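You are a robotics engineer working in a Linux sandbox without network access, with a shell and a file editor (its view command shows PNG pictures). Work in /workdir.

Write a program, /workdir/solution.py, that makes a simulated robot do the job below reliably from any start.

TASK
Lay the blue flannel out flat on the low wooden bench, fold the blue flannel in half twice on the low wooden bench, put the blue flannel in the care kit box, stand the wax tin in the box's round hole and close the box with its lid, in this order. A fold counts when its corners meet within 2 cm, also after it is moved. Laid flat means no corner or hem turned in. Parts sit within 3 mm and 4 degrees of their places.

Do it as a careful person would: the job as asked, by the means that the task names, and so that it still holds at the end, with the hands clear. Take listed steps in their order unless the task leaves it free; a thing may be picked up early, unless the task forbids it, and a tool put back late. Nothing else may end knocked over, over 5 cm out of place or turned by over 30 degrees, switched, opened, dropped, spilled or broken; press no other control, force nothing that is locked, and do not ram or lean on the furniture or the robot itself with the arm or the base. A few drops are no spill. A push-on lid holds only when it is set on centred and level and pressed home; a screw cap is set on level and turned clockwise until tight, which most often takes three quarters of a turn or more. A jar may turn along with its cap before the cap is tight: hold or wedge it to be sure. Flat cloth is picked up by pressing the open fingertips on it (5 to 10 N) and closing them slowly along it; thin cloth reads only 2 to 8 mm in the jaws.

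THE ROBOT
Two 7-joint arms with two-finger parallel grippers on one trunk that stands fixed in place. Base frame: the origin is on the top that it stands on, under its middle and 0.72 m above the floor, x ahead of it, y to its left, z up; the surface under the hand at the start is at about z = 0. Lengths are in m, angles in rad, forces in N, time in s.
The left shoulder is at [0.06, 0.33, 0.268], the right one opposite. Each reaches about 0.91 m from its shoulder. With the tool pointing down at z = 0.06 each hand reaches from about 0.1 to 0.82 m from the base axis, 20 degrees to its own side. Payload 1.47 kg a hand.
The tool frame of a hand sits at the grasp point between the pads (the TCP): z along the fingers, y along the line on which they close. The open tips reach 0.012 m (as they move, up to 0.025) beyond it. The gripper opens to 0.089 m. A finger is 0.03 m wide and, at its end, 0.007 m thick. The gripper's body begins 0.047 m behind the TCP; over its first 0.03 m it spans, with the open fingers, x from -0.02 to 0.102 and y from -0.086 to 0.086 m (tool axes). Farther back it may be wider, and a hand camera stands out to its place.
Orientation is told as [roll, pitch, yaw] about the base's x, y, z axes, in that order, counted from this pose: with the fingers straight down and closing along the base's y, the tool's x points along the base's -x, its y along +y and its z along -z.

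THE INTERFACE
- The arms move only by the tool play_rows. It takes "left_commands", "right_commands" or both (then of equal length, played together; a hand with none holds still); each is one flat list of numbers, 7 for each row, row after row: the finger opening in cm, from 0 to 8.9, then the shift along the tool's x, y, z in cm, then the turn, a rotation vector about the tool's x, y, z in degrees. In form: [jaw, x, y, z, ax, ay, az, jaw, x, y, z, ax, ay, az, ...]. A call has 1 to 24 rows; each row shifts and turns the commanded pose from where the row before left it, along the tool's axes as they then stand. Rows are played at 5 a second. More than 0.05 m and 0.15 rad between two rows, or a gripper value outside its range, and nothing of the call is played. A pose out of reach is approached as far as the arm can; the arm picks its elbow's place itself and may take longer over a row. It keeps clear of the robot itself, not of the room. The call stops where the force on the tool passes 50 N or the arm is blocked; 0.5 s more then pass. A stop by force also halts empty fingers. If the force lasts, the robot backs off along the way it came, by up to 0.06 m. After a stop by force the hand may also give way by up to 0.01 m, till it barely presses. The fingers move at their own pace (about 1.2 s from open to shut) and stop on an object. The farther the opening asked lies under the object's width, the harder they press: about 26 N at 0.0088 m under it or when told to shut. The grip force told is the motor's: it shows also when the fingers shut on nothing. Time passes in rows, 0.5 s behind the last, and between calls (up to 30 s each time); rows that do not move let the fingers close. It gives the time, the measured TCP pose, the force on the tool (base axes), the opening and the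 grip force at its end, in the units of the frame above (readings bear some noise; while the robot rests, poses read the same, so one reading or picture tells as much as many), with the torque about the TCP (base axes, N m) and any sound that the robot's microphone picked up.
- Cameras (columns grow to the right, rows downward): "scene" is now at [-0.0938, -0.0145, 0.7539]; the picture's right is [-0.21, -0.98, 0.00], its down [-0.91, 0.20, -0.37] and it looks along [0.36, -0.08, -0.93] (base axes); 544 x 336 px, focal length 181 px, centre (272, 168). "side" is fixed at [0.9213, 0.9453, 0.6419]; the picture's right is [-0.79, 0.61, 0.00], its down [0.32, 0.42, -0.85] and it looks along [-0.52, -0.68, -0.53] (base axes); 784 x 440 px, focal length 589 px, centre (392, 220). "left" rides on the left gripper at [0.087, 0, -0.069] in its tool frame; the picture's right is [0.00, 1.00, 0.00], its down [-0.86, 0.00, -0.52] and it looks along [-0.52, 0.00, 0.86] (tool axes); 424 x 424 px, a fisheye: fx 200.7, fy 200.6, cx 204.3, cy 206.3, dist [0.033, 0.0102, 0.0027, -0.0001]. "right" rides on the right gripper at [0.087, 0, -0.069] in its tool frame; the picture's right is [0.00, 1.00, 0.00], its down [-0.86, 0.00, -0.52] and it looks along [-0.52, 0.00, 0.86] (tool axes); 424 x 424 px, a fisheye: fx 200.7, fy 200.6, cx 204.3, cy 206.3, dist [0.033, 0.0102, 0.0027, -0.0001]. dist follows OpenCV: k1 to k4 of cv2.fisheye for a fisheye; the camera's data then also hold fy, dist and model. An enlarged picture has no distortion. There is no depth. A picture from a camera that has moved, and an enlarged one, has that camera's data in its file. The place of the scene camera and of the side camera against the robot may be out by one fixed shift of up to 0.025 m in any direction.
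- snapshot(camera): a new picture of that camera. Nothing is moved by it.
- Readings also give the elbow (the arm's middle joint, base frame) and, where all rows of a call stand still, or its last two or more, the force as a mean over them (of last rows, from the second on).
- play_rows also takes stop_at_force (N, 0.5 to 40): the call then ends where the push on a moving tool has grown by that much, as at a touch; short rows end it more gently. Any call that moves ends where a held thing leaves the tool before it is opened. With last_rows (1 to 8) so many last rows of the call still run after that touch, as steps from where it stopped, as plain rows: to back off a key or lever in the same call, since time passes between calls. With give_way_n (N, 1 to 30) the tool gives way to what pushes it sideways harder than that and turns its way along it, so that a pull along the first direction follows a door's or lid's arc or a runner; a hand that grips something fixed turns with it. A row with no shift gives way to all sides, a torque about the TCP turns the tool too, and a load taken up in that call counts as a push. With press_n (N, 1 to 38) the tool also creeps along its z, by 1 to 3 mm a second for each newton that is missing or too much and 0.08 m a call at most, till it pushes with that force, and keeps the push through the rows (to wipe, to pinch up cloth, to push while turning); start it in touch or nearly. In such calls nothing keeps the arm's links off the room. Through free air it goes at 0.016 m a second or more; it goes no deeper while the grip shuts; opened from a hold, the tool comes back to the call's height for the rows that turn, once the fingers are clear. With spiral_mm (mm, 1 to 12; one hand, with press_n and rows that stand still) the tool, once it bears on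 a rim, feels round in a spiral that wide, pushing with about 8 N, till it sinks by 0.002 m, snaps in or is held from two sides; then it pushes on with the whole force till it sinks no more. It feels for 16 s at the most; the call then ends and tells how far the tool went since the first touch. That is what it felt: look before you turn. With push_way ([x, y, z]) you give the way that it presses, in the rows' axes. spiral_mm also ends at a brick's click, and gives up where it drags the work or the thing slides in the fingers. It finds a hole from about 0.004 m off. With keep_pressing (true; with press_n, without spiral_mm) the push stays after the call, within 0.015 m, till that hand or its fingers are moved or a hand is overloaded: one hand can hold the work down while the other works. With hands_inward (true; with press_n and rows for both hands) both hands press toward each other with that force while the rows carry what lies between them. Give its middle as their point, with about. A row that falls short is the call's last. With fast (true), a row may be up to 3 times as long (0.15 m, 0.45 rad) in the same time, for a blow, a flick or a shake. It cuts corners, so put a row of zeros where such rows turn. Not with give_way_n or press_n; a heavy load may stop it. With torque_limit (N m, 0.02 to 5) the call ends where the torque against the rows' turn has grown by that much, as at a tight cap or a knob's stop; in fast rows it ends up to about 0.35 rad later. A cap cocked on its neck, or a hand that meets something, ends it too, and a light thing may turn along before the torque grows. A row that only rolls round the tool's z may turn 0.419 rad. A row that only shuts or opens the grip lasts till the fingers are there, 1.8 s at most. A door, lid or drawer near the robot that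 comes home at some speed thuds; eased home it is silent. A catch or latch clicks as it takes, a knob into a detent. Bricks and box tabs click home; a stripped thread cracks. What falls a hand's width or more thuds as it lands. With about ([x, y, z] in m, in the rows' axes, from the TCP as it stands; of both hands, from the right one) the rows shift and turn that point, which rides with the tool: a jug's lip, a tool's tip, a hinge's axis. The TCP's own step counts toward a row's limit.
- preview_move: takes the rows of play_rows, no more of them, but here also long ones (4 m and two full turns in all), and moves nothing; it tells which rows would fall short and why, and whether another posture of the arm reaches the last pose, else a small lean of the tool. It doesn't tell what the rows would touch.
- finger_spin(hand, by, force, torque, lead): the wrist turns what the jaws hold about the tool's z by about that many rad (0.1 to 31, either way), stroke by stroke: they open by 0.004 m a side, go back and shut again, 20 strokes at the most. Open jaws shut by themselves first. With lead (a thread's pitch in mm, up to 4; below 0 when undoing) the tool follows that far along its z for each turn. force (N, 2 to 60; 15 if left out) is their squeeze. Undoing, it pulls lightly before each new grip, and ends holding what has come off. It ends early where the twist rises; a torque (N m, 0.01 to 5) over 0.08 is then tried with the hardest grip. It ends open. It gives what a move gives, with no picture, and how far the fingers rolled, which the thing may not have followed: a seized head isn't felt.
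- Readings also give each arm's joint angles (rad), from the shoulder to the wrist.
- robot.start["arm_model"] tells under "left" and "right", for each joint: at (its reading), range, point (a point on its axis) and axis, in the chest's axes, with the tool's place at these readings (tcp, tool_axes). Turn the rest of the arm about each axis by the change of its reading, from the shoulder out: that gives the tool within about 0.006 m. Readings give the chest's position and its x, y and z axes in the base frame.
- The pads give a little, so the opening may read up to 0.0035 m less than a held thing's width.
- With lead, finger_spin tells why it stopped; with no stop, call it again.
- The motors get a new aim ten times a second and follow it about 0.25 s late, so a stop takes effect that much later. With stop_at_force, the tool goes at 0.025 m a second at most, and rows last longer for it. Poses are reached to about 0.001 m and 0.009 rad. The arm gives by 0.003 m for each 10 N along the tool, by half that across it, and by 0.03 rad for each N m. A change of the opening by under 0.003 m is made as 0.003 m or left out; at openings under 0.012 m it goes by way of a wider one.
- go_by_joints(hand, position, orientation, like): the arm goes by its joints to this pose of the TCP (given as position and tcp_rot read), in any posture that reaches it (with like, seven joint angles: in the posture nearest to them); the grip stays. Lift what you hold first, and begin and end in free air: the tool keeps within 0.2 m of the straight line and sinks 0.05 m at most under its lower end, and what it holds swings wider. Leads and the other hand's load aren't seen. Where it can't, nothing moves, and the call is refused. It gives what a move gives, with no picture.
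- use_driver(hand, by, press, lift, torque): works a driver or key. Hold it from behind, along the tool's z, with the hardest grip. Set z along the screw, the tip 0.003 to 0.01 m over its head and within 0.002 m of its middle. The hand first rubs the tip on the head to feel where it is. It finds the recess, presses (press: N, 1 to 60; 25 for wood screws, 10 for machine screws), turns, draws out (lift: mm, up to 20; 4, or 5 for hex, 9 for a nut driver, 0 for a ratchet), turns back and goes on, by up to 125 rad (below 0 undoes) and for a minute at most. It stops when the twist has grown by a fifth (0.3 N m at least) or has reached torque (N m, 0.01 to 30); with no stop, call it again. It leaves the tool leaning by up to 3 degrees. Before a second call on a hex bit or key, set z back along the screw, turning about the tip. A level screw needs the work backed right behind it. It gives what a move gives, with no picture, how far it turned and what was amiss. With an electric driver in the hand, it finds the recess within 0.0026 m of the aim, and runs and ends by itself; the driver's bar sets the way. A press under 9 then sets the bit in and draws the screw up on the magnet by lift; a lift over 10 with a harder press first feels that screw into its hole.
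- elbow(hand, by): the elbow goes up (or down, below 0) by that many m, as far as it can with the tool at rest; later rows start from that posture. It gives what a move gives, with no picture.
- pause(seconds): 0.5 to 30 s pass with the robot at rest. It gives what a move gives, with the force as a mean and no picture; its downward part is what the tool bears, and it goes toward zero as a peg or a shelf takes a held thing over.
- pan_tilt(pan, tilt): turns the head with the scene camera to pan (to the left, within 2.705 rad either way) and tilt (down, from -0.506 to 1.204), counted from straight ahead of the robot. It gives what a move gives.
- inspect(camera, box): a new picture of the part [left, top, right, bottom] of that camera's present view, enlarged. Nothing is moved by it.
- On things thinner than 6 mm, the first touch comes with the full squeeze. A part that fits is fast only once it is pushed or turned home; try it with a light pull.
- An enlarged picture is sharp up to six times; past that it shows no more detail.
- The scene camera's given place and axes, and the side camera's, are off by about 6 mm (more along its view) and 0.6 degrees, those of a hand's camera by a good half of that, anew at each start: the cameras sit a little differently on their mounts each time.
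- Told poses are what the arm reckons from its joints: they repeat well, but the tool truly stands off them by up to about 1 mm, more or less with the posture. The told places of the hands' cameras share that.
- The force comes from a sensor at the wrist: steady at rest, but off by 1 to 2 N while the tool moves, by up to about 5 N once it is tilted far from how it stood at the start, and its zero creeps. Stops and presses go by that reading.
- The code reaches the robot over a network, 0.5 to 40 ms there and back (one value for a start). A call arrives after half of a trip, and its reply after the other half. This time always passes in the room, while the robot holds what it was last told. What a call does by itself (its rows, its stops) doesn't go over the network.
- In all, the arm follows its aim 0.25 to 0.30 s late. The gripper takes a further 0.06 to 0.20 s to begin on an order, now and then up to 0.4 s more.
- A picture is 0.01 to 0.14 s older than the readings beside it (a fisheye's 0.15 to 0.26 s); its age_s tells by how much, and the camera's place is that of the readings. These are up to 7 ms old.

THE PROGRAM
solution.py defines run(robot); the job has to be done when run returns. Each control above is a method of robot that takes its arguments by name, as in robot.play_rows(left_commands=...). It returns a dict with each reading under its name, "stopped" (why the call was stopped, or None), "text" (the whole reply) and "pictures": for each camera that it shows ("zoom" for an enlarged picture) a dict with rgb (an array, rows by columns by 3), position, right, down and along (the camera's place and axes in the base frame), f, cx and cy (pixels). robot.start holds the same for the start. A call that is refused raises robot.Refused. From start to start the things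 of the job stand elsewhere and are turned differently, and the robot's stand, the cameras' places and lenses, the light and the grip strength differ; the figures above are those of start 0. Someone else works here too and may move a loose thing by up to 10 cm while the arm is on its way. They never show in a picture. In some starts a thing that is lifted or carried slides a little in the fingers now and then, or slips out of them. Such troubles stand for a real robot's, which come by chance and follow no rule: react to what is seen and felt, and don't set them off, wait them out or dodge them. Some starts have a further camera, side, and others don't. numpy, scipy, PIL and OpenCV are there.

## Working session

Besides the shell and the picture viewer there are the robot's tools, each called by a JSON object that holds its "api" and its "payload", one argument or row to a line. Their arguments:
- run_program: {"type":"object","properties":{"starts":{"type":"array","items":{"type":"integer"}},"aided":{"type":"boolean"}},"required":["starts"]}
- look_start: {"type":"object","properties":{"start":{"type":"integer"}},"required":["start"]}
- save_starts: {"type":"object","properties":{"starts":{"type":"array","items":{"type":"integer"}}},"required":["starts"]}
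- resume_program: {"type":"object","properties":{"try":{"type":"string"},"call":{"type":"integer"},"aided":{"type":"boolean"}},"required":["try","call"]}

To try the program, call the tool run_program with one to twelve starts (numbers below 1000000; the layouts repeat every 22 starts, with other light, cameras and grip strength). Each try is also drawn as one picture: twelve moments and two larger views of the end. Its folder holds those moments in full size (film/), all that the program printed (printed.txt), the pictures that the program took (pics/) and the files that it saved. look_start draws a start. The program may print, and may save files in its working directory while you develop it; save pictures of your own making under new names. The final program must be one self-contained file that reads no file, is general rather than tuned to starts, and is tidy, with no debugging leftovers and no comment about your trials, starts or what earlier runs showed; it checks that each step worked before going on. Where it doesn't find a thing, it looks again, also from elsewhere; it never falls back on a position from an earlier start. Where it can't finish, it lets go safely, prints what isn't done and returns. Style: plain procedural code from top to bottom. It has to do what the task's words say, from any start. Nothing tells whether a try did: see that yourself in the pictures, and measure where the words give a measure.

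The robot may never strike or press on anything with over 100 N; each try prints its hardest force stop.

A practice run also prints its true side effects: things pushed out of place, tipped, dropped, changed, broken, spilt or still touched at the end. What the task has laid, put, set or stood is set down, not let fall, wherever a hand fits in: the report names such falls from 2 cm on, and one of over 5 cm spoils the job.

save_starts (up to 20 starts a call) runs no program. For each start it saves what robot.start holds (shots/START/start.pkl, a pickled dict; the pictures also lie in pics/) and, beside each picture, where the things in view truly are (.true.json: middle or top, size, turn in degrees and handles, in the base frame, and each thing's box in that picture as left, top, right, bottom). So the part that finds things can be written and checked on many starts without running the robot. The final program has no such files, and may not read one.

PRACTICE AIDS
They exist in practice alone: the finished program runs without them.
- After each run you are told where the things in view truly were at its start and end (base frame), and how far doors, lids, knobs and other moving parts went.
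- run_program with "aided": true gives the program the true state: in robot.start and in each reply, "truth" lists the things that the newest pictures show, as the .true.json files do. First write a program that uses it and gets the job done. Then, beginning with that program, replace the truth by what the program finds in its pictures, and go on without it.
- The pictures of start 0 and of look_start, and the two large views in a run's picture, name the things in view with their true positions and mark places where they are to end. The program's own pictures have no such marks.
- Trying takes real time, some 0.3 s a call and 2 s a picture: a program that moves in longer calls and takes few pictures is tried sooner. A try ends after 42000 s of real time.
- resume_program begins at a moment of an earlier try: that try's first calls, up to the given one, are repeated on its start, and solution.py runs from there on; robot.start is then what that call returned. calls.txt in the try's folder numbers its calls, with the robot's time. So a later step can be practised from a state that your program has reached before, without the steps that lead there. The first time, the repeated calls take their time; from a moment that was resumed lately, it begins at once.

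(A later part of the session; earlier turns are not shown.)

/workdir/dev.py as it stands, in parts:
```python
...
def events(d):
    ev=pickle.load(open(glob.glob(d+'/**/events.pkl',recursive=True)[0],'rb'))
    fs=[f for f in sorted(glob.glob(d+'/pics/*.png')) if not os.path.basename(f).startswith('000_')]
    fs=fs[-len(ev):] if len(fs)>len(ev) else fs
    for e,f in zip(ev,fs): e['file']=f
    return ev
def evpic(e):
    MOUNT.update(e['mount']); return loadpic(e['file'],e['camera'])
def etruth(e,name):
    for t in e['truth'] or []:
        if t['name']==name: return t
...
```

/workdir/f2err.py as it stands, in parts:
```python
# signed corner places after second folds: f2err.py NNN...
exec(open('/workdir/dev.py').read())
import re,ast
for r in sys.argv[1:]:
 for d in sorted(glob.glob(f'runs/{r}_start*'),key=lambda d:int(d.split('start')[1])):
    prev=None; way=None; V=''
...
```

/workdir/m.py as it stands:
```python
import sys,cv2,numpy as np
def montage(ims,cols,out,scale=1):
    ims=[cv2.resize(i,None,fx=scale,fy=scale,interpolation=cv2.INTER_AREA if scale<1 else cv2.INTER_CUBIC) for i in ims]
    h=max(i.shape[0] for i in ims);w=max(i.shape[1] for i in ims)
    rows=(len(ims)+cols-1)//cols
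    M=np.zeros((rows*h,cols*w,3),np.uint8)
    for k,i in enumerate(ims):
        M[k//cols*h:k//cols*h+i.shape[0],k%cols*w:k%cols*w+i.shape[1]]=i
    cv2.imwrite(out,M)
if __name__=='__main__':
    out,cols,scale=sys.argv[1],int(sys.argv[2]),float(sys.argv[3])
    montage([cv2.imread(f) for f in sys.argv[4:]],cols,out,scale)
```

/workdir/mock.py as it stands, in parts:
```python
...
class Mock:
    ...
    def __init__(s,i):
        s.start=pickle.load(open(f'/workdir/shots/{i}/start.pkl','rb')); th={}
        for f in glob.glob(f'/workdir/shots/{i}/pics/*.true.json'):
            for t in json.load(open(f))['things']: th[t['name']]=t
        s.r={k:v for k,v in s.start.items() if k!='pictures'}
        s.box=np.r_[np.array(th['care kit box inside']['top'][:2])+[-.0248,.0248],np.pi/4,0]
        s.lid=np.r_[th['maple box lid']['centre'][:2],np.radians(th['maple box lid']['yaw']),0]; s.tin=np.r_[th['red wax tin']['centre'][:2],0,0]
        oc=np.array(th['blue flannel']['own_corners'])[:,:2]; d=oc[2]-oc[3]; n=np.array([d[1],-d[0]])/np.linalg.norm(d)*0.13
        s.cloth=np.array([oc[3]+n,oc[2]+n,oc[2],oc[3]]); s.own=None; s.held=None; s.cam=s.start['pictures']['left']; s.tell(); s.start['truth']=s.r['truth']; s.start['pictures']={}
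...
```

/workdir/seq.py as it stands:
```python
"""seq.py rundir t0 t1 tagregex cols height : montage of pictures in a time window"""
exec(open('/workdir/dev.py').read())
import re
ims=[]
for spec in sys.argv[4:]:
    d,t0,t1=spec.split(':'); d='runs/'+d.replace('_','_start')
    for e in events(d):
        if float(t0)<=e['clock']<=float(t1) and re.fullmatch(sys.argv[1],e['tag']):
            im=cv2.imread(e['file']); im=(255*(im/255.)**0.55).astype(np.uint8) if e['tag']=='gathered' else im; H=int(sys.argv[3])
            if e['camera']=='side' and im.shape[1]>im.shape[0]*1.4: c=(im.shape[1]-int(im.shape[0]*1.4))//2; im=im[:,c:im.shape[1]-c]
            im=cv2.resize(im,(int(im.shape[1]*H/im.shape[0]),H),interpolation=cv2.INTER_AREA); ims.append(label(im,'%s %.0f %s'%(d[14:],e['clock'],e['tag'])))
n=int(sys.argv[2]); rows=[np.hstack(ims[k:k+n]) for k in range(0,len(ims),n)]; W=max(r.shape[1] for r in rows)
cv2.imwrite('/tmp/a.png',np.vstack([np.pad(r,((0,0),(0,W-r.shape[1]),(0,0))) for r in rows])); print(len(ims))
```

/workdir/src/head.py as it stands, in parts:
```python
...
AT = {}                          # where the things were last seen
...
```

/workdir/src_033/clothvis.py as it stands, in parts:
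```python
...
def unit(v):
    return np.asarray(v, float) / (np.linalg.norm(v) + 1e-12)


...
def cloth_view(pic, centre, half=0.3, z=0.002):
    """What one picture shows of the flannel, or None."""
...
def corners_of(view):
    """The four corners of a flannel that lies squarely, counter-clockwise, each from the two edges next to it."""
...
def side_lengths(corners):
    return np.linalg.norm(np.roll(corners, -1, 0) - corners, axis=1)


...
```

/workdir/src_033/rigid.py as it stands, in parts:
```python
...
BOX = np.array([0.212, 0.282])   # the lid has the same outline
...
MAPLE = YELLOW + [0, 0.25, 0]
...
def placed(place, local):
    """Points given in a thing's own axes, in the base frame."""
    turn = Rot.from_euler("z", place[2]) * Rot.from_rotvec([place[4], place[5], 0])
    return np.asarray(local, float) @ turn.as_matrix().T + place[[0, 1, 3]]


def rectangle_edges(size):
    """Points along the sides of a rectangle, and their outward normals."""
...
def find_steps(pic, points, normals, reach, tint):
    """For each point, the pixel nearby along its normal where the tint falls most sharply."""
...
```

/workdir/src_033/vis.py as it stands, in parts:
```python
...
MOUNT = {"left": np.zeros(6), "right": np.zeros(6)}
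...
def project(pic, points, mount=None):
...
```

View /tmp/a.png

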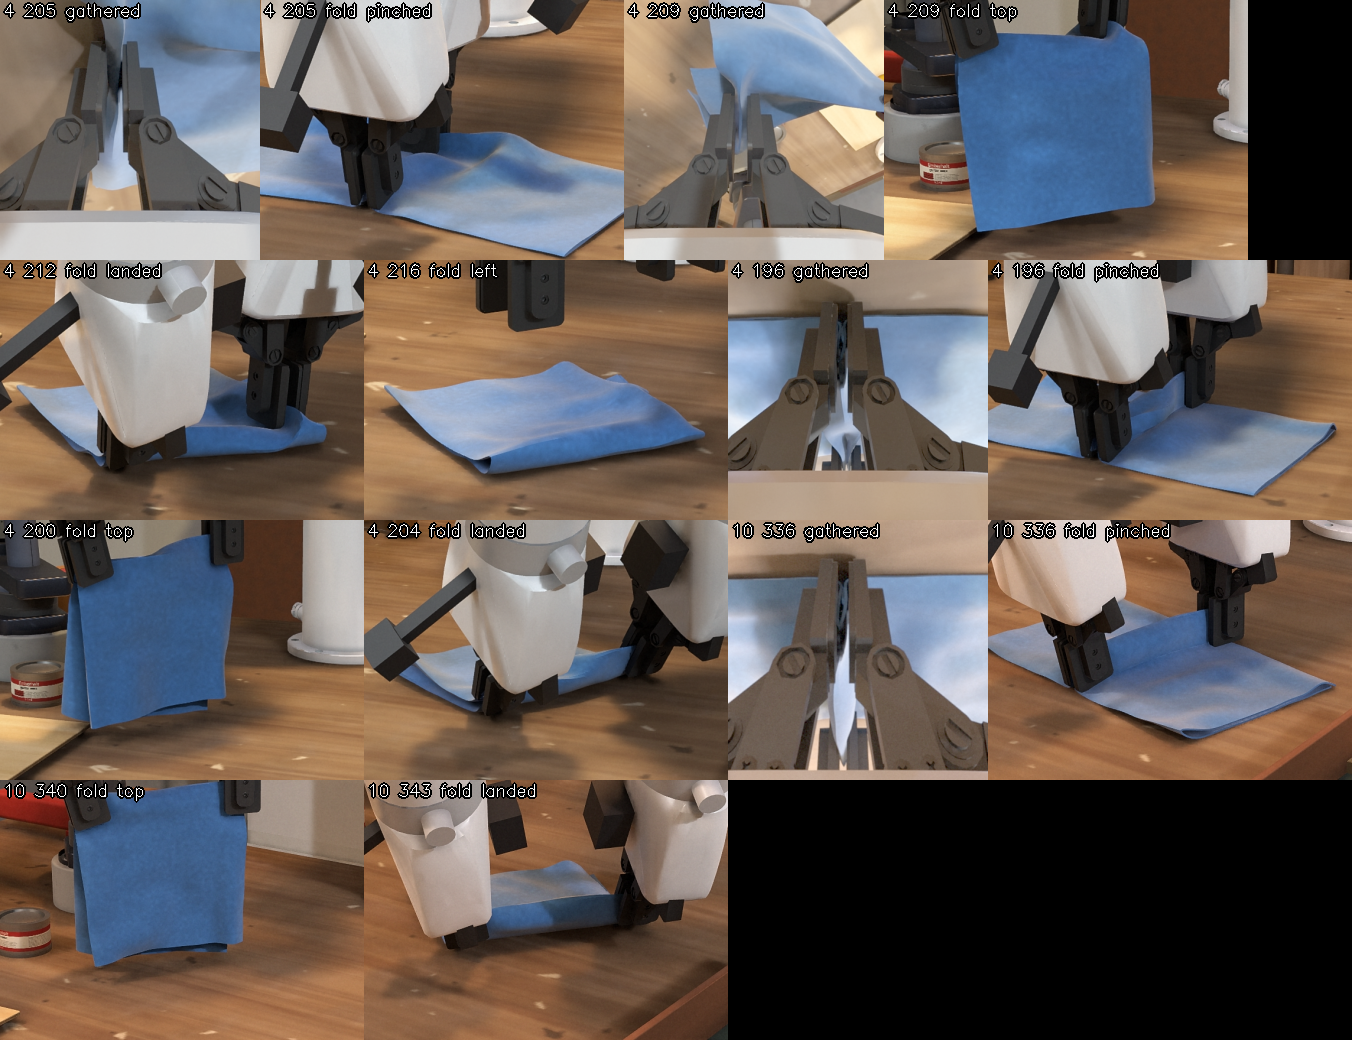

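```bash
cd /workdir && for d in 036_start4 037_start4 037_start5 037_start7 037_start10 037_start11 033_start6; do echo $d; grep "fold pinched true\|fold top true\|seen 1 true" runs/$d/log.txt | tail -3 | cut -c1-170;  done; grep -A16 "fold paths" runs/037_start10/log.txt | tail -17 | cut -c1-150
```

```text
036_start4
[ 197.5   287] fold pinched true [[0.263, 0.074, 0.001], [0.454, 0.222, 0.001], [0.455, 0.227, 0.002], [0.269, 0.081, 0.003]] 0.031 0.41
[ 201.3   364] fold top true [[0.261, 0.028, 0.002], [0.261, 0.039, 0.017], [0.267, 0.044, 0.017], [0.255, 0.034, 0.017]] 0.165 0.06
037_start4
[ 168.5  1244] seen 1 true [[0.242, 0.069, 0.001], [0.483, 0.237, 0.001], [0.486, 0.238, 0.002], [0.245, 0.071, 0.003]] 0.51 0.01
[ 196.4  1511] fold pinched true [[0.263, 0.083, 0.001], [0.457, 0.222, 0.001], [0.46, 0.221, 0.002], [0.27, 0.087, 0.003]] 0.03 0.41
[ 200.3  1577] fold top true [[0.219, 0.102, 0.005], [0.222, 0.112, 0.024], [0.233, 0.113, 0.023], [0.214, 0.106, 0.022]] 0.165 0.07
037_start5
[ 221.1  1641] seen 1 true [[0.222, 0.059, 0.001], [0.457, 0.244, 0.001], [0.455, 0.244, 0.004], [0.225, 0.058, 0.007]] 0.51 0.009
[ 239.6  1823] fold pinched true [[0.253, 0.083, 0.001], [0.427, 0.222, 0.001], [0.423, 0.221, 0.003], [0.256, 0.081, 0.007]] 0.032 0.38
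[ 243.4  1903] fold top true [[0.23, 0.078, 0.031], [0.228, 0.084, 0.015], [0.239, 0.086, 0.019], [0.224, 0.072, 0.036]] 0.163 0.07
037_start7
[ 219.6  1581] seen 1 true [[0.24, 0.058, 0.001], [0.484, 0.225, 0.001], [0.486, 0.231, 0.003], [0.241, 0.059, 0.004]] 0.52 0.01
[ 237.9  1759] fold pinched true [[0.262, 0.073, 0.001], [0.463, 0.211, 0.001], [0.465, 0.216, 0.004], [0.27, 0.081, 0.005]] 0.029 0.42
[ 241.7  1846] fold top true [[0.217, 0.109, 0.017], [0.219, 0.114, 0.008], [0.234, 0.123, 0.007], [0.196, 0.113, 0.037]] 0.164 0.07
037_start10
[ 308.7  2294] seen 1 true [[0.2, 0.052, 0.001], [0.455, 0.201, 0.001], [0.459, 0.205, 0.002], [0.203, 0.054, 0.003]] 0.51 0.014
[ 336.2  2567] fold pinched true [[0.222, 0.066, 0.001], [0.427, 0.189, 0.001], [0.428, 0.192, 0.002], [0.229, 0.07, 0.003]] 0.032 0.41
[ 339.9  2638] fold top true [[0.19, 0.096, 0.005], [0.199, 0.106, 0.021], [0.206, 0.108, 0.02], [0.183, 0.1, 0.022]] 0.168 0.08
037_start11
[ 209.7  1345] seen 1 true [[0.247, 0.124, 0.001], [0.513, 0.25, 0.001], [0.511, 0.261, 0.003], [0.25, 0.127, 0.004]] 0.51 0.015
[ 269.4  2024] fold pinched true [[0.271, 0.132, 0.001], [0.49, 0.235, 0.001], [0.491, 0.241, 0.003], [0.283, 0.137, 0.005]] 0.031 0.4
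[ 273.2  2088] fold top true [[0.234, 0.12, 0.017], [0.247, 0.114, 0.004], [0.253, 0.123, 0.006], [0.224, 0.124, 0.04]] 0.163 0.07
033_start6
[ 218.0  1774] seen 1 true [[0.259, 0.082, 0.001], [0.498, 0.254, 0.001], [0.499, 0.263, 0.001], [0.267, 0.084, 0.003]] 0.51 0.012
[ 241.0  2050] fold pinched true [[0.273, 0.094, 0.001], [0.49, 0.246, 0.001], [0.489, 0.253, 0.001], [0.283, 0.097, 0.003]] 0.024 0.46
[ 244.8  2126] fold top true [[0.292, 0.143, 0.012], [0.293, 0.135, 0.016], [0.308, 0.138, 0.019], [0.288, 0.143, 0.026]] 0.166 0.08
[ 308.7  2295] fold paths {'left': array([[ 0.3272,  0.1293,  0.008 , -1.0517,  0.    ,  0.    ,  0.07  ],
       [ 0.3272,  0.1293,  0.1415, -1.0517,  0.    ,  0.    ,  0.    ],
       [ 0.265 ,  0.1191,  0.1415, -1.2481,  0.    ,  0.    ,  0.    ],
       [ 0.2037,  0.1065,  0.1415, -1.4444,  0.    ,  0.    ,  0.    ],
       [ 0.293 ,  0.1179,  0.0975, -1.4444, -0.0208,  0.1637,  0.    ],
       [ 0.3699,  0.1276,  0.0224, -1.4444, -0.0693,  0.5456,  0.    ],
       [ 0.3947,  0.1308,  0.0114, -1.4444, -0.0693,  0.5456,  0.    ]]), 'right': array([[ 0.3912,  0.0171,  0.012 , -4.1933,  0.2171,  0.124 ,  0.07
       [ 0.3912,  0.0171,  0.1415, -4.1933,  0.2171,  0.124 ,  0.    ],
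       [ 0.306 , -0.0034,  0.1415, -4.3897,  0.2371,  0.0793,  0.    ],
       [ 0.22  , -0.0216,  0.1415, -4.586 ,  0.248 ,  0.0315,  0.    ],
       [ 0.3093, -0.0103,  0.0975, -4.6068,  0.2288,  0.1919,  0.    ],
       [ 0.3862, -0.0005,  0.0224, -4.6569,  0.1929,  0.5668,  0.    ],
       [ 0.411 ,  0.0026,  0.0114, -4.6569,  0.1929,  0.5668,  0.    ]])} 0.042587036246798764
[ 324.3  2362] twist {'left': np.float64(-0.13767273705238928), 'right': np.float64(0.2902349750617226)}
[ 325.6  2378] twist {'left': np.float64(-0.07069361708871673), 'right': np.float64(0.2206193884070106)}
[ 336.2  2564] bite left [ 0.3278  0.1291  0.0025 -1.044   0.0011  0.0041  0.    ] F [1.3, 1.3, 6.8] w 0.0048 5.0 q [0.302, 0.014, 0.339, 2.731, -0.00
[ 336.2  2564] bite right [ 0.3909  0.0202  0.0042 -4.1957  0.2142  0.1352  0.    ] F [-0.8, 0.1, 7.3] w 0.0044 27.8 q [0.51, 0.372, 0.225, 2.238, 0.3
```

```bash
cd /workdir && python3 seq.py 'zoom|taut' 6 250 037_2:0:400 037_9:0:410
```

```text
16
```

View /tmp/a.png

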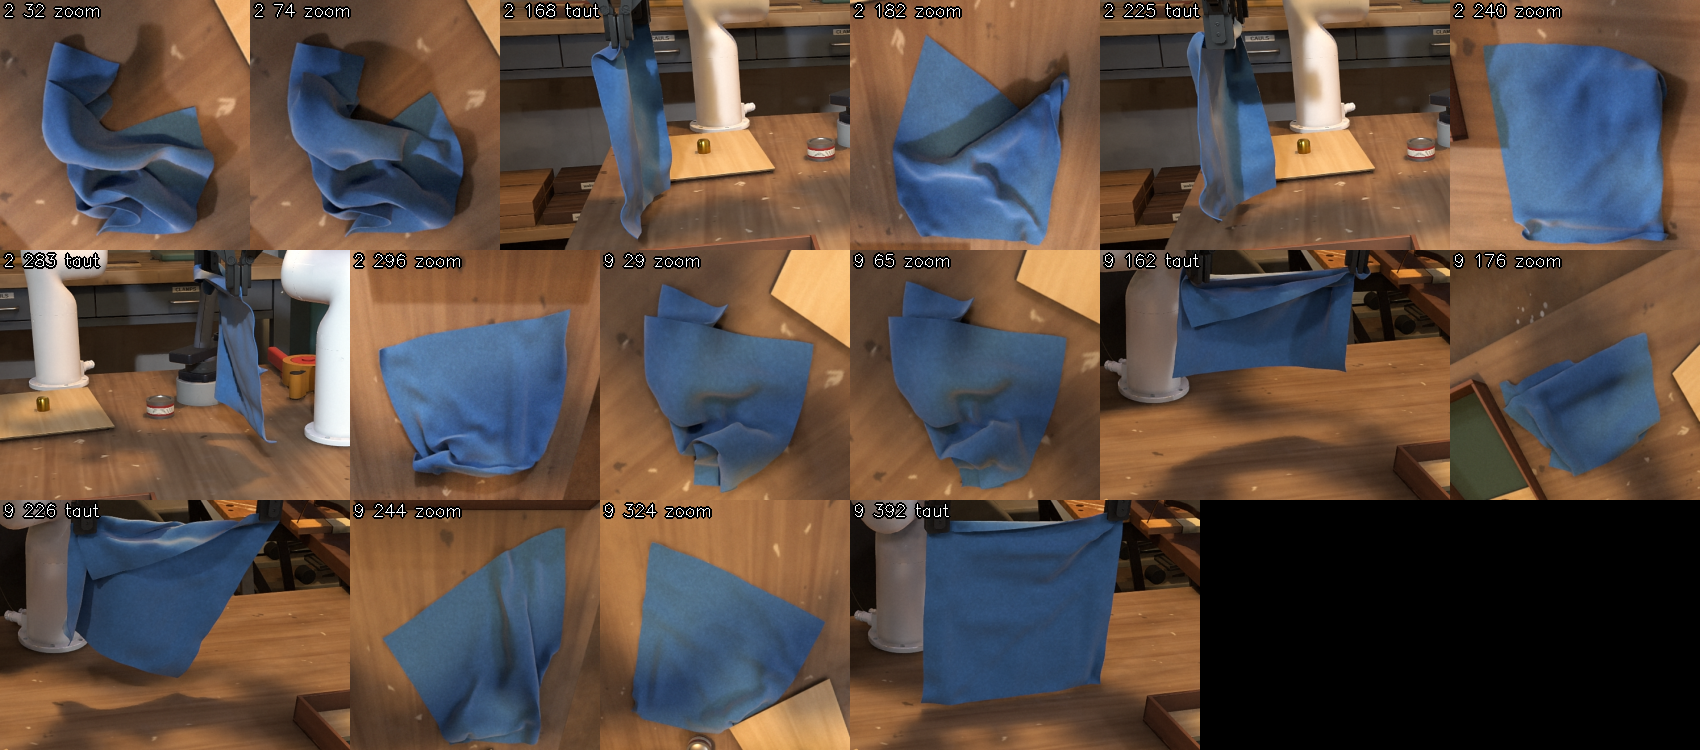

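```bash
cd /workdir && python3 seq.py 'zoom' 5 340 037_3:90:330 037_8:90:210
```

```text
14
```

View /tmp/a.png

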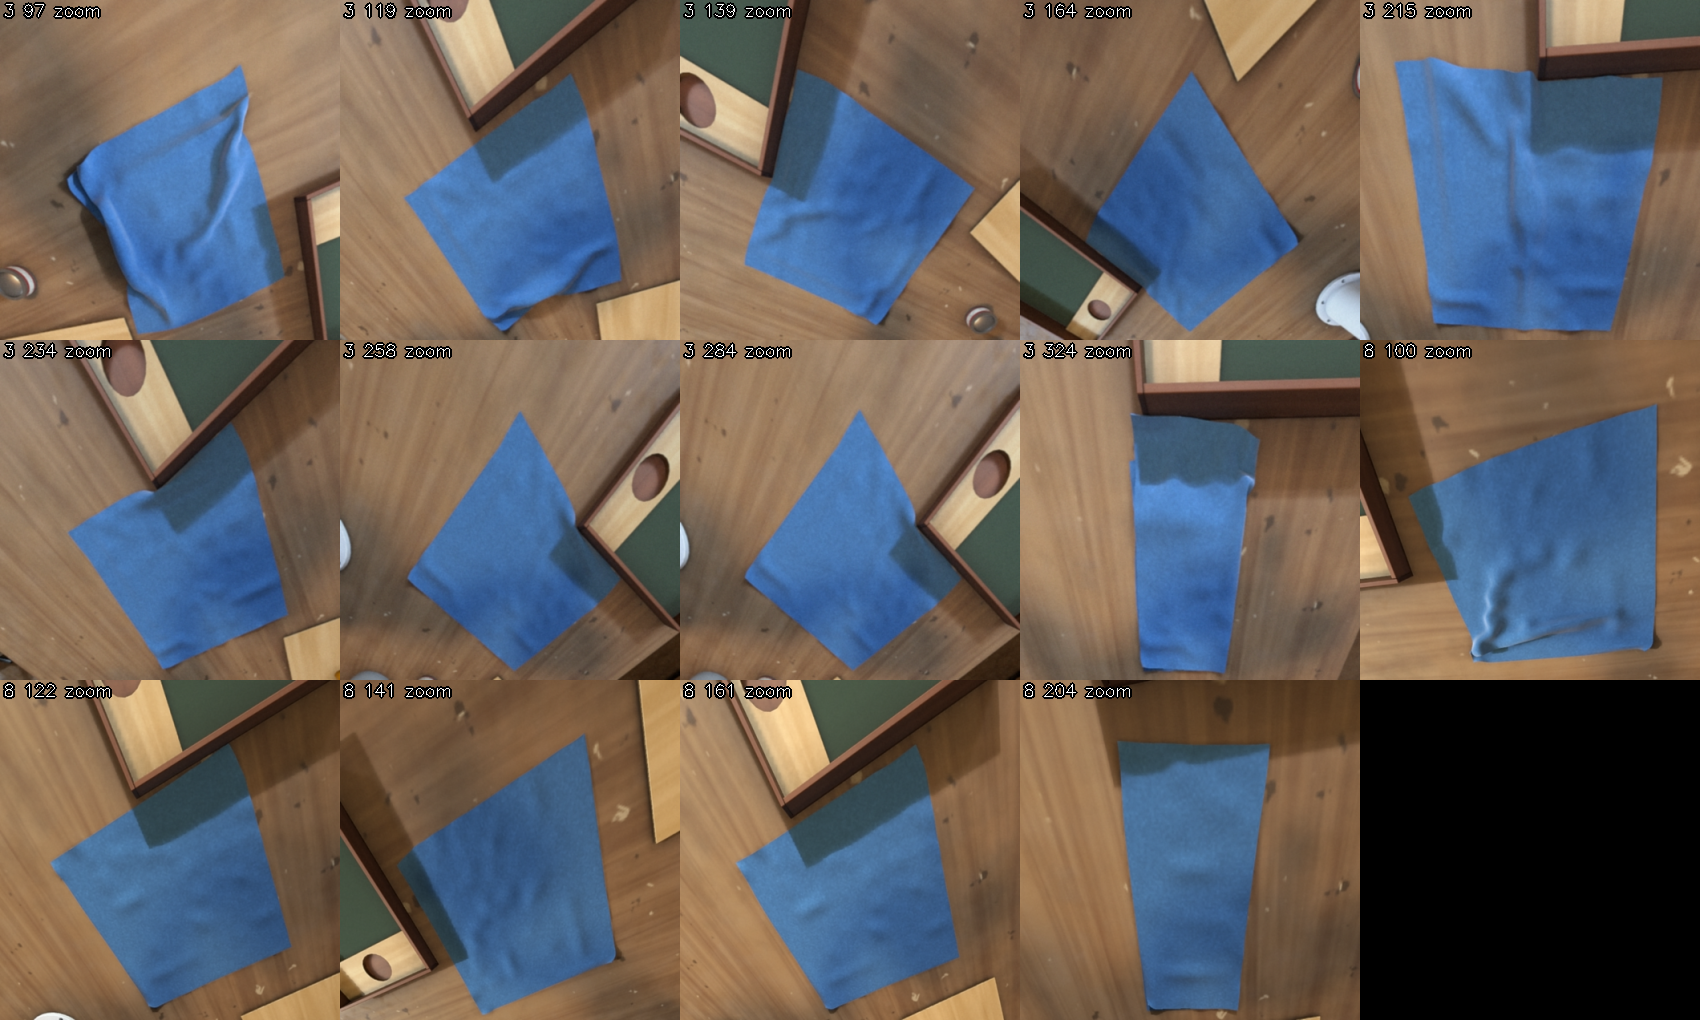

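```bash
cd /workdir && cat dev.py | head -40; cat > tipd.py <<'EOF'
exec(open('/workdir/dev.py').read())
import re,ast
out=[]
for r in sys.argv[1:]:
 for d in sorted(glob.glob(f'runs/{r}_start*'),key=lambda d:int(d.split('start')[1])):
    for e in events(d):
        t=etruth(e,'blue flannel')
        if e['tag']!='zoom' or not t: continue
        oc=np.array(t['own_corners'])
        if side_lengths(oc).min()<.275: continue
        MOUNT.update(e['mount']); AT.clear(); b=etruth(e,'care kit box')
        if b: AT['box']=np.r_[b['centre'][:2],np.radians(b['yaw'])]
        v=cloth_view(epic(e),oc[:,:2].mean(0))
        if not v: continue
        c=corners_of(v); c=c[[np.linalg.norm(c-o[:2],axis=1).argmin() for o in oc]]
        ways=np.array([unit(p-c.mean(0)) for p in c]); tips=v['outline'][(v['outline']@ways.T).argmax(0)]
        et=((tips-oc[:,:2])*ways).sum(1)*1000; ec=((c-oc[:,:2])*ways).sum(1)*1000
        D=lambda q:1000*(np.linalg.norm(q[0]-q[2])-np.linalg.norm(q[1]-q[3]))
        out.append((D(oc[:,:2]),D(c),D(tips),oc[:,2].max()*1000))
        print(d[5:].replace('start',''),'%3.0f'%e['clock'],'D %3.0f lines %3.0f tips %3.0f'%out[-1][:3],'z',(oc[:,2]*1000).astype(int),'tip err',et.round().astype(int),'line err',ec.round().astype(int),'blunt',(ec-et).round(1))
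out=np.array(out); g=out[out[:,3]<6]
print('lines',(g[:,1]-g[:,0]).mean(),(g[:,1]-g[:,0]).std(),'tips',(g[:,2]-g[:,0]).mean(),(g[:,2]-g[:,0]).std())
EOF
grep -n "^def " dev.py
```

```text
import glob,json,sys,pickle,os,time
from m import montage
for _f in ('head','vis','clothvis','motion','rigid','plan'):
    if os.path.exists(f'/workdir/src/{_f}.py'): exec(open(f'/workdir/src/{_f}.py').read())
np.set_printoptions(precision=4,suppress=True,linewidth=170)
def log(*a): print(*a)
def loadpic(f,camera=None):
    p=json.load(open(f.replace('.png','.json')))
    for k in('position','right','down','along'):p[k]=np.array(p[k])
    p['rgb']=cv2.imread(f)[...,::-1].copy()
    p['camera']=camera or f.split('_')[-1][:-4]
    return p
def load(i):
    s=pickle.load(open(f'/workdir/shots/{i}/start.pkl','rb'));th={}
    for f in glob.glob(f'/workdir/shots/{i}/pics/*.true.json'):
        for t in json.load(open(f))['things']: th[t['name']]=t
    for k,p in s['pictures'].items(): p['camera']=k
    return s,th
def events(d):
    ev=pickle.load(open(glob.glob(d+'/**/events.pkl',recursive=True)[0],'rb'))
    fs=[f for f in sorted(glob.glob(d+'/pics/*.png')) if not os.path.basename(f).startswith('000_')]
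    fs=fs[-len(ev):] if len(fs)>len(ev) else fs
    for e,f in zip(ev,fs): e['file']=f
    return ev
def evpic(e):
    MOUNT.update(e['mount']); return loadpic(e['file'],e['camera'])
def etruth(e,name):
    for t in e['truth'] or []:
        if t['name']==name: return t
def disp(im): return np.ascontiguousarray(np.clip(im,0,255).astype(np.uint8)[::-1,::-1,::-1])
def dpx(c,half,P,cell=0.001): return (int(round((c[1]+half-P[1])/cell-.5)),int(round((c[0]+half-P[0])/cell-.5)))
def label(im,t):
    im=np.ascontiguousarray(im); cv2.putText(im,t,(3,16),0,.55,(0,0,0),3); cv2.putText(im,t,(3,16),0,.55,(255,255,255),1); return im
6:def log(*a): print(*a)
7:def loadpic(f,camera=None):
13:def load(i):
19:def events(d):
25:def evpic(e):
27:def etruth(e,name):
30:def disp(im): return np.ascontiguousarray(np.clip(im,0,255).astype(np.uint8)[::-1,::-1,::-1])
31:def dpx(c,half,P,cell=0.001): return (int(round((c[1]+half-P[1])/cell-.5)),int(round((c[0]+half-P[0])/cell-.5)))
32:def label(im,t):
```

```bash
cd /workdir && sed -i 's/epic(e)/evpic(e)/' tipd.py && python3 tipd.py 037 | cut -c1-140
```

```text
037_0 113 D  20 lines  14 tips  21 z [6 2 2 1] tip err [ 5 -1 -4  1] line err [ 5  2 -5  5] blunt [ 0.3  3.2 -0.7  3.7]
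037_0 133 D  10 lines   2 tips  10 z [3 2 2 1] tip err [ 2  0 -4 -2] line err [ 2  2 -4  4] blunt [-0.   2.7 -0.4  5.2]
037_0 325 D  10 lines   9 tips   7 z [4 3 1 1] tip err [ 3 -1 -1  6] line err [ 4  0 -3  2] blunt [ 0.2  0.9 -1.4 -3.5]
037_1  90 D  22 lines  19 tips  14 z [1 2 1 1] tip err [ 1 -2 -2  9] line err [ 3 -1 -1  7] blunt [ 2.5  1.8  1.4 -2.7]
037_1 111 D  20 lines  16 tips  13 z [1 2 1 1] tip err [ 2 -3 -2 10] line err [ 5 -2  1 12] blunt [3.4 1.6 2.6 1.8]
037_1 130 D  12 lines  12 tips  10 z [1 2 1 2] tip err [ 1 -2 -2  3] line err [ 3 -1  0  5] blunt [2.6 0.8 2.6 2.9]
037_1 150 D   2 lines   3 tips   1 z [1 2 1 2] tip err [ 0 -4 -2  2] line err [ 2 -3  1  5] blunt [2.  0.7 2.9 2.9]
037_3 139 D  26 lines  13 tips  14 z [ 1  2  3 19] tip err [-1 -1  1 14] line err [ 1  1  5 19] blunt [1.3 1.7 3.8 4.6]
037_3 164 D  17 lines   6 tips   7 z [ 1  2  3 18] tip err [-1 -1  2 12] line err [-1  0  7 17] blunt [0.9 1.1 4.5 5.8]
037_3 234 D  25 lines  10 tips  16 z [ 1  1  3 18] tip err [ 0 -1  2 11] line err [ 1  3  3 16] blunt [1.4 3.8 1.1 4.3]
037_3 258 D  22 lines   8 tips  12 z [ 1  1  3 17] tip err [-1 -1  1 10] line err [ 1  3  2 15] blunt [2.3 3.2 1.3 4.8]
037_3 284 D  14 lines   1 tips   5 z [ 1  2  3 17] tip err [-1 -1  1 10] line err [ 1  1  3 15] blunt [2.2 2.6 1.6 4.9]
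037_4 109 D   7 lines   4 tips   6 z [1 2 1 2] tip err [-1 -1  0  1] line err [1 1 1 5] blunt [1.6 2.  1.5 3.4]
037_4 128 D   3 lines   1 tips   2 z [1 2 1 2] tip err [ 0 -1 -1  1] line err [-1  0  2  3] blunt [-0.1  1.6  3.   2.1]
037_5 121 D   9 lines  10 tips   9 z [3 1 4 5] tip err [-1 -1  1  2] line err [-1  1  2 -1] blunt [ 0.2  2.   0.7 -2.8]
037_5 140 D  10 lines  16 tips  10 z [2 2 3 4] tip err [-3 -3  0  0] line err [-1 -2  3 -3] blunt [ 1.5  1.   2.4 -2.7]
037_5 163 D -12 lines  -8 tips -12 z [2 2 3 5] tip err [-2 -2  0  1] line err [ 0 -1  3 -1] blunt [ 1.6  1.7  2.6 -1.7]
037_5 182 D   1 lines   4 tips  -0 z [2 2 2 5] tip err [-2 -3 -1  2] line err [ 0 -1  1 -1] blunt [ 1.5  1.6  2.3 -2.3]
037_6 103 D  21 lines  22 tips  20 z [1 2 6 2] tip err [-1 -1  0  1] line err [0 1 4 2] blunt [1.6 2.4 4.5 1.3]
037_6 121 D  26 lines  22 tips  23 z [1 3 1 2] tip err [-2 -1 -2  0] line err [1 1 0 4] blunt [2.2 1.8 1.7 3.3]
037_6 140 D  24 lines  18 tips  22 z [1 3 1 1] tip err [-1  0 -2 -1] line err [ 1  2 -1  4] blunt [1.6 2.1 1.3 5. ]
037_6 159 D  -3 lines -11 tips  -5 z [1 2 1 2] tip err [-2 -1 -2 -1] line err [-1  1 -1  5] blunt [1.3 2.2 1.4 6.6]
037_6 176 D   2 lines  -7 tips   0 z [1 2 1 2] tip err [-2 -1 -1 -1] line err [-1  2  0  5] blunt [0.8 3.1 1.3 6. ]
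037_6 196 D   4 lines  -5 tips   2 z [1 2 1 2] tip err [-1  0 -2 -1] line err [ 0  2 -1  6] blunt [0.9 2.7 1.  6.7]
037_6 216 D   3 lines  -4 tips   2 z [1 2 1 2] tip err [-2  0 -1 -2] line err [0 3 0 4] blunt [1.4 2.2 0.4 6.1]
037_6 280 D   9 lines   4 tips   8 z [1 1 1 1] tip err [-1  1 -2 -2] line err [ 1  2 -1  4] blunt [1.7 1.  0.8 5.9]
037_6 300 D   3 lines  -5 tips   1 z [1 1 1 1] tip err [-1 -1 -2  0] line err [ 2  3 -2  5] blunt [ 2.5  3.7 -0.1  5. ]
037_6 320 D   4 lines   3 tips   5 z [1 1 1 1] tip err [-1 -1 -2 -3] line err [ 2  2 -2  0] blunt [ 3.4  3.3 -0.1  2.8]
037_7 123 D  25 lines  20 tips  22 z [3 3 2 2] tip err [ 0 -1  0  3] line err [2 1 1 7] blunt [1.9 1.4 1.2 3.5]
037_7 141 D  21 lines  18 tips  19 z [3 3 2 2] tip err [-1 -1  0  1] line err [0 1 1 4] blunt [1.8 1.3 1.7 3.4]
037_7 161 D  -8 lines -12 tips  -9 z [3 2 2 2] tip err [-1 -1  0  0] line err [-1  1  2  4] blunt [0.6 2.1 2.1 3.9]
037_7 179 D  10 lines   5 tips   8 z [3 2 3 2] tip err [0 0 0 2] line err [1 2 1 6] blunt [1.8 2.6 1.3 4.1]
037_8 122 D  29 lines  13 tips  19 z [ 1  3  1 13] tip err [-3 -1  0  9] line err [ 0  2  1 15] blunt [2.6 3.1 1.7 6.5]
037_8 141 D  31 lines  17 tips  21 z [ 1  2  1 13] tip err [-3 -2  0  9] line err [-1  0  2 15] blunt [1.8 1.6 1.9 6.1]
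037_8 161 D  21 lines   4 tips  13 z [ 1  2  1 13] tip err [-2 -2  0  9] line err [ 0  1 -1 15] blunt [ 1.6  2.8 -0.8  6.5]
037_10 182 D  15 lines  17 tips  10 z [1 2 1 3] tip err [-2 -4 -3  3] line err [ 2 -4  2  6] blunt [ 3.8 -0.2  4.5  2.1]
037_10 209 D  10 lines   9 tips  11 z [1 2 1 1] tip err [-2 -3 -2 -1] line err [-2 -4  1  5] blunt [ 0.2 -1.   2.9  5.8]
037_10 229 D  10 lines   5 tips   9 z [1 2 1 1] tip err [-2 -3 -3 -1] line err [-1 -3 -1  5] blunt [ 0.6 -0.3  1.5  6.4]
037_10 249 D  10 lines   6 tips   9 z [1 1 1 1] tip err [-2 -3 -3 -1] line err [-1 -2 -1  4] blunt [1.1 0.9 2.3 5.6]
037_10 268 D   6 lines   3 tips   7 z [1 2 1 1] tip err [-2 -4 -3 -1] line err [-1 -3  0  5] blunt [0.6 0.7 2.2 6.1]
037_11 104 D  10 lines   3 tips   7 z [1 2 2 3] tip err [-1 -2 -3  2] line err [ 1  0 -3  5] blunt [ 2.4  2.6 -0.5  2.9]
037_11 125 D  10 lines   2 tips   7 z [1 2 1 3] tip err [-1 -3 -3  2] line err [-1  0 -3  4] blunt [ 0.5  2.6 -0.1  2.7]
037_11 146 D  18 lines  11 tips  15 z [1 2 2 3] tip err [-1 -2 -3  2] line err [ 0  1 -2  4] blunt [0.6 2.8 0.6 2.1]
037_11 170 D   5 lines  -3 tips   3 z [1 2 1 3] tip err [-1 -2 -3  1] line err [ 0  1 -2  5] blunt [0.8 3.2 0.6 4.4]
lines -3.612310286884043 3.8691737130420862 tips -1.7384812810704913 1.9685159714140528
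```

```bash
cd /workdir && python3 seq.py 'tin.*|lid.*|box' 6 280 037_5:285:345 037_10:425:475 037_11:315:360 037_4:310:330; grep -n "stopped\|check tin\|check lid\|check box" runs/037_start5/log.txt | tail -14 | cut -c1-230;  grep -n "stopped\|fit \|check lid" runs/037_start10/log.txt | tail -8 | cut -c1-230
```

```text
24
133:[ 360.7  2666] stopped stopped in row 3 (left hand): the force on the tool changed by as much as was asked; the commanded pose now lies on the row's line, as far along as the tool got
145:    raise Trouble(stopped)
146:<run_path>.Trouble: stopped in row 3 (left hand): the force on the tool changed by as much as was asked; the commanded pose now lies on the row's line, as far along as the tool got
150:[ 368.1  2699] check box box share 0.78 err mm [-0.5  1.6] deg 0.2 z 0.044 [0. 0.] true [0.651, 0.219, 0.022] 0
152:[ 371.6  2712] check tin tin share 1.22 err mm [0.3 1.3] deg -0.0 z 0.032 [0. 0.] true [0.457, 0.287, 0.016] 0
153:[ 374.9  2730] stopped stopped in row 3 (left hand): the force on the tool changed by as much as was asked; the commanded pose now lies on the row's line, as far along as the tool got
165:    raise Trouble(stopped)
166:<run_path>.Trouble: stopped in row 3 (left hand): the force on the tool changed by as much as was asked; the commanded pose now lies on the row's line, as far along as the tool got
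170:[ 382.4  2764] check box box share 0.77 err mm [-1.   1.9] deg 0.3 z 0.044 [0. 0.] true [0.651, 0.219, 0.022] 0
172:[ 385.9  2779] check tin tin share 1.20 err mm [0.5 1. ] deg -0.0 z 0.032 [0. 0.] true [0.457, 0.287, 0.016] 0
173:[ 389.3  2798] stopped stopped in row 3 (left hand): the force on the tool changed by as much as was asked; the commanded pose now lies on the row's line, as far along as the tool got
185:    raise Trouble(stopped)
186:<run_path>.Trouble: stopped in row 3 (left hand): the force on the tool changed by as much as was asked; the commanded pose now lies on the row's line, as far along as the tool got
211: l51.2 !! stopped in row 20 (left hand): the held thing left the tool;  !! stopped in row 3 (left hand): the force on the tool changed by as much as was asked;  !! stopped in row 3 (left hand): the force on the tool changed by
199:[ 499.1  3489] stopped stopped in row 2 (left hand): the force on the tool changed by as much as was asked; the commanded pose now lies on the row's line, as far along as the tool got
201:[ 509.8  3514] fit [0.6854 0.1819 0.7943 0.044  0.     0.    ] 176 176 bias 0.64 scatter 1.18
204:[ 513.6  3525] fit [ 0.4947 -0.0095  0.7798  0.01    0.      0.    ] 88 88 bias 0.59 scatter 0.67
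205:[ 513.6  3525] check lid lid share 0.95 err mm [-1.3 -0.5] deg -0.3 z 0.01 [0. 0.] true [0.496, -0.009, 0.018] 0
206:[ 516.2  3533] fit [ 0.4947 -0.0086  0.7793  0.011  -0.0058  0.0082] 148 148 bias 0.09 scatter 0.36
207:[ 516.2  3533] check lid lid close share 0.99 err mm [-1.3  0.4] deg -0.4 z 0.011 [-0.0058  0.0082] true [0.496, -0.009, 0.018] 0
209:[ 522.5  3553] check lid lid held share 0.00 err mm [-0.7  0.2] deg -0.3 z 0.0301 [0. 0.] true [0.497, -0.011, 0.038] 0
218:[ 524.3  3560] stopped stopped in row 2 (left hand): the force on the tool changed by as much as was asked; the commanded pose now lies on the row's line, as far along as the tool got
```

View /tmp/a.png

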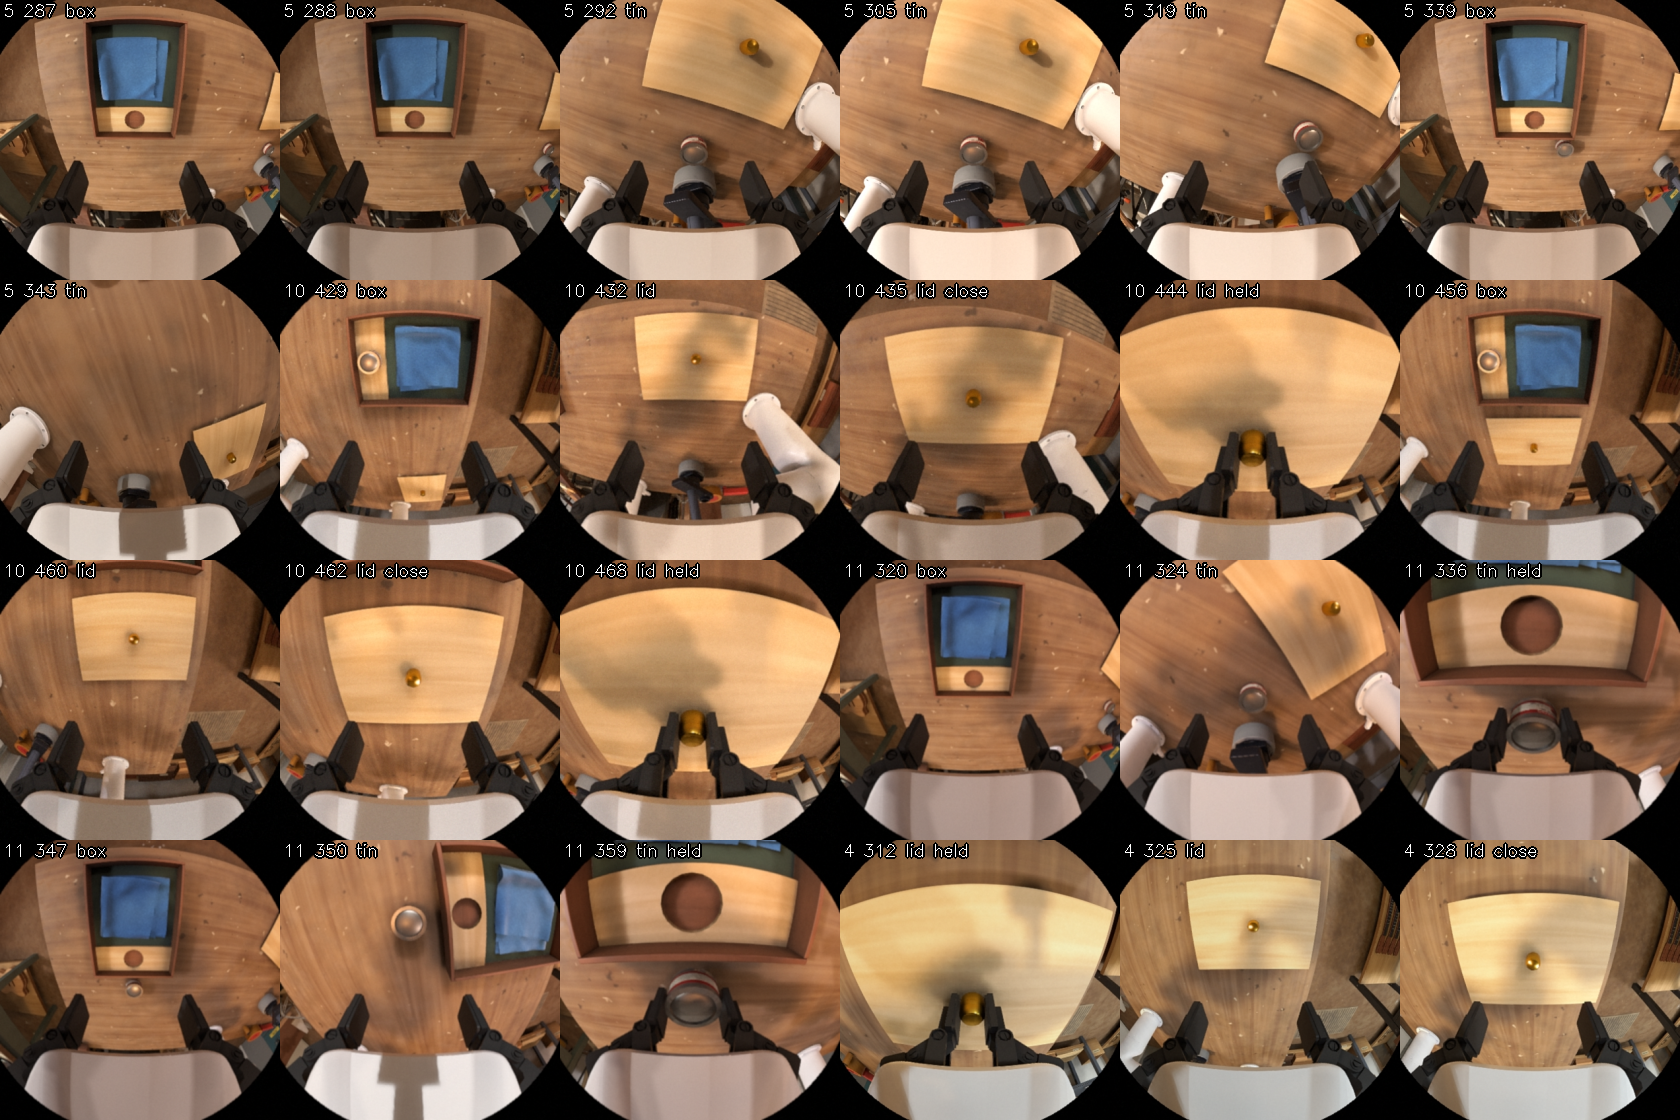

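```bash
cd /workdir && cat > /tmp/dl.py <<'EOF'
exec(open('/workdir/dev.py').read())
for d in ('runs/037_start10','runs/037_start4','runs/037_start11'):
  for e in events(d):
    if e['tag']=='lid held':
        pic=evpic(e); hand=e['pose']['left']; place=np.r_[hand[:2], hand[3], hand[2] - 0.005, 0, 0]
        pts,nor=rectangle_edges(BOX); axes=placed(place,np.eye(3))-placed(place,[0,0,0])
        for reach in (.016,.007):
            px,seen,clear=find_steps(pic,placed(place,pts),nor@axes,reach,MAPLE)
            print(d,e['clock'],reach,seen.reshape(4,22).sum(1),(seen&clear).reshape(4,22).sum(1),pic['cx'],pic['cy'],pic['f'])
        uv=project(pic,placed(place,pts)); print(uv[[44,55,65,22,30,66,80]].round())
        u,v=uv[55].astype(int); print(pic['rgb'][v-8:v+9:4,u].tolist())
        break
EOF
python3 /tmp/dl.py
```

```text
runs/037_start10 444.0 0.016 [0 4 6 2] [0 4 6 2] 204.3 206.3 200.7
runs/037_start10 444.0 0.007 [ 0  5 11  4] [ 0  5 11  4] 204.3 206.3 200.7
[[417.  90.]
 [186.  40.]
 [-15.  90.]
 [334. 301.]
 [366. 253.]
 [-21. 113.]
 [ 41. 260.]]
[[100, 62, 33], [98, 60, 36], [111, 71, 39], [255, 197, 127], [255, 199, 132]]
runs/037_start4 312.2 0.016 [ 0  6 13  4] [ 0  6 13  4] 204.3 206.3 200.7
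runs/037_start4 312.2 0.007 [ 0  7 15  6] [ 0  7 15  6] 204.3 206.3 200.7
[[404. 101.]
 [184.  63.]
 [ -1. 103.]
 [329. 301.]
 [358. 255.]
 [ -7. 124.]
 [ 50. 261.]]
[[123, 85, 53], [124, 85, 53], [121, 83, 52], [222, 184, 132], [239, 211, 148]]
runs/037_start11 404.2 0.016 [ 0  8 12  6] [ 0  8 12  6] 204.3 206.3 200.7
runs/037_start11 404.2 0.007 [ 0  8 15  8] [ 0  8 15  8] 204.3 206.3 200.7
[[400.  94.]
 [188.  55.]
 [  5.  94.]
 [328. 295.]
 [357. 247.]
 [ -2. 114.]
 [ 51. 253.]]
[[113, 71, 40], [109, 67, 38], [110, 68, 39], [109, 66, 37], [247, 183, 123]]
```

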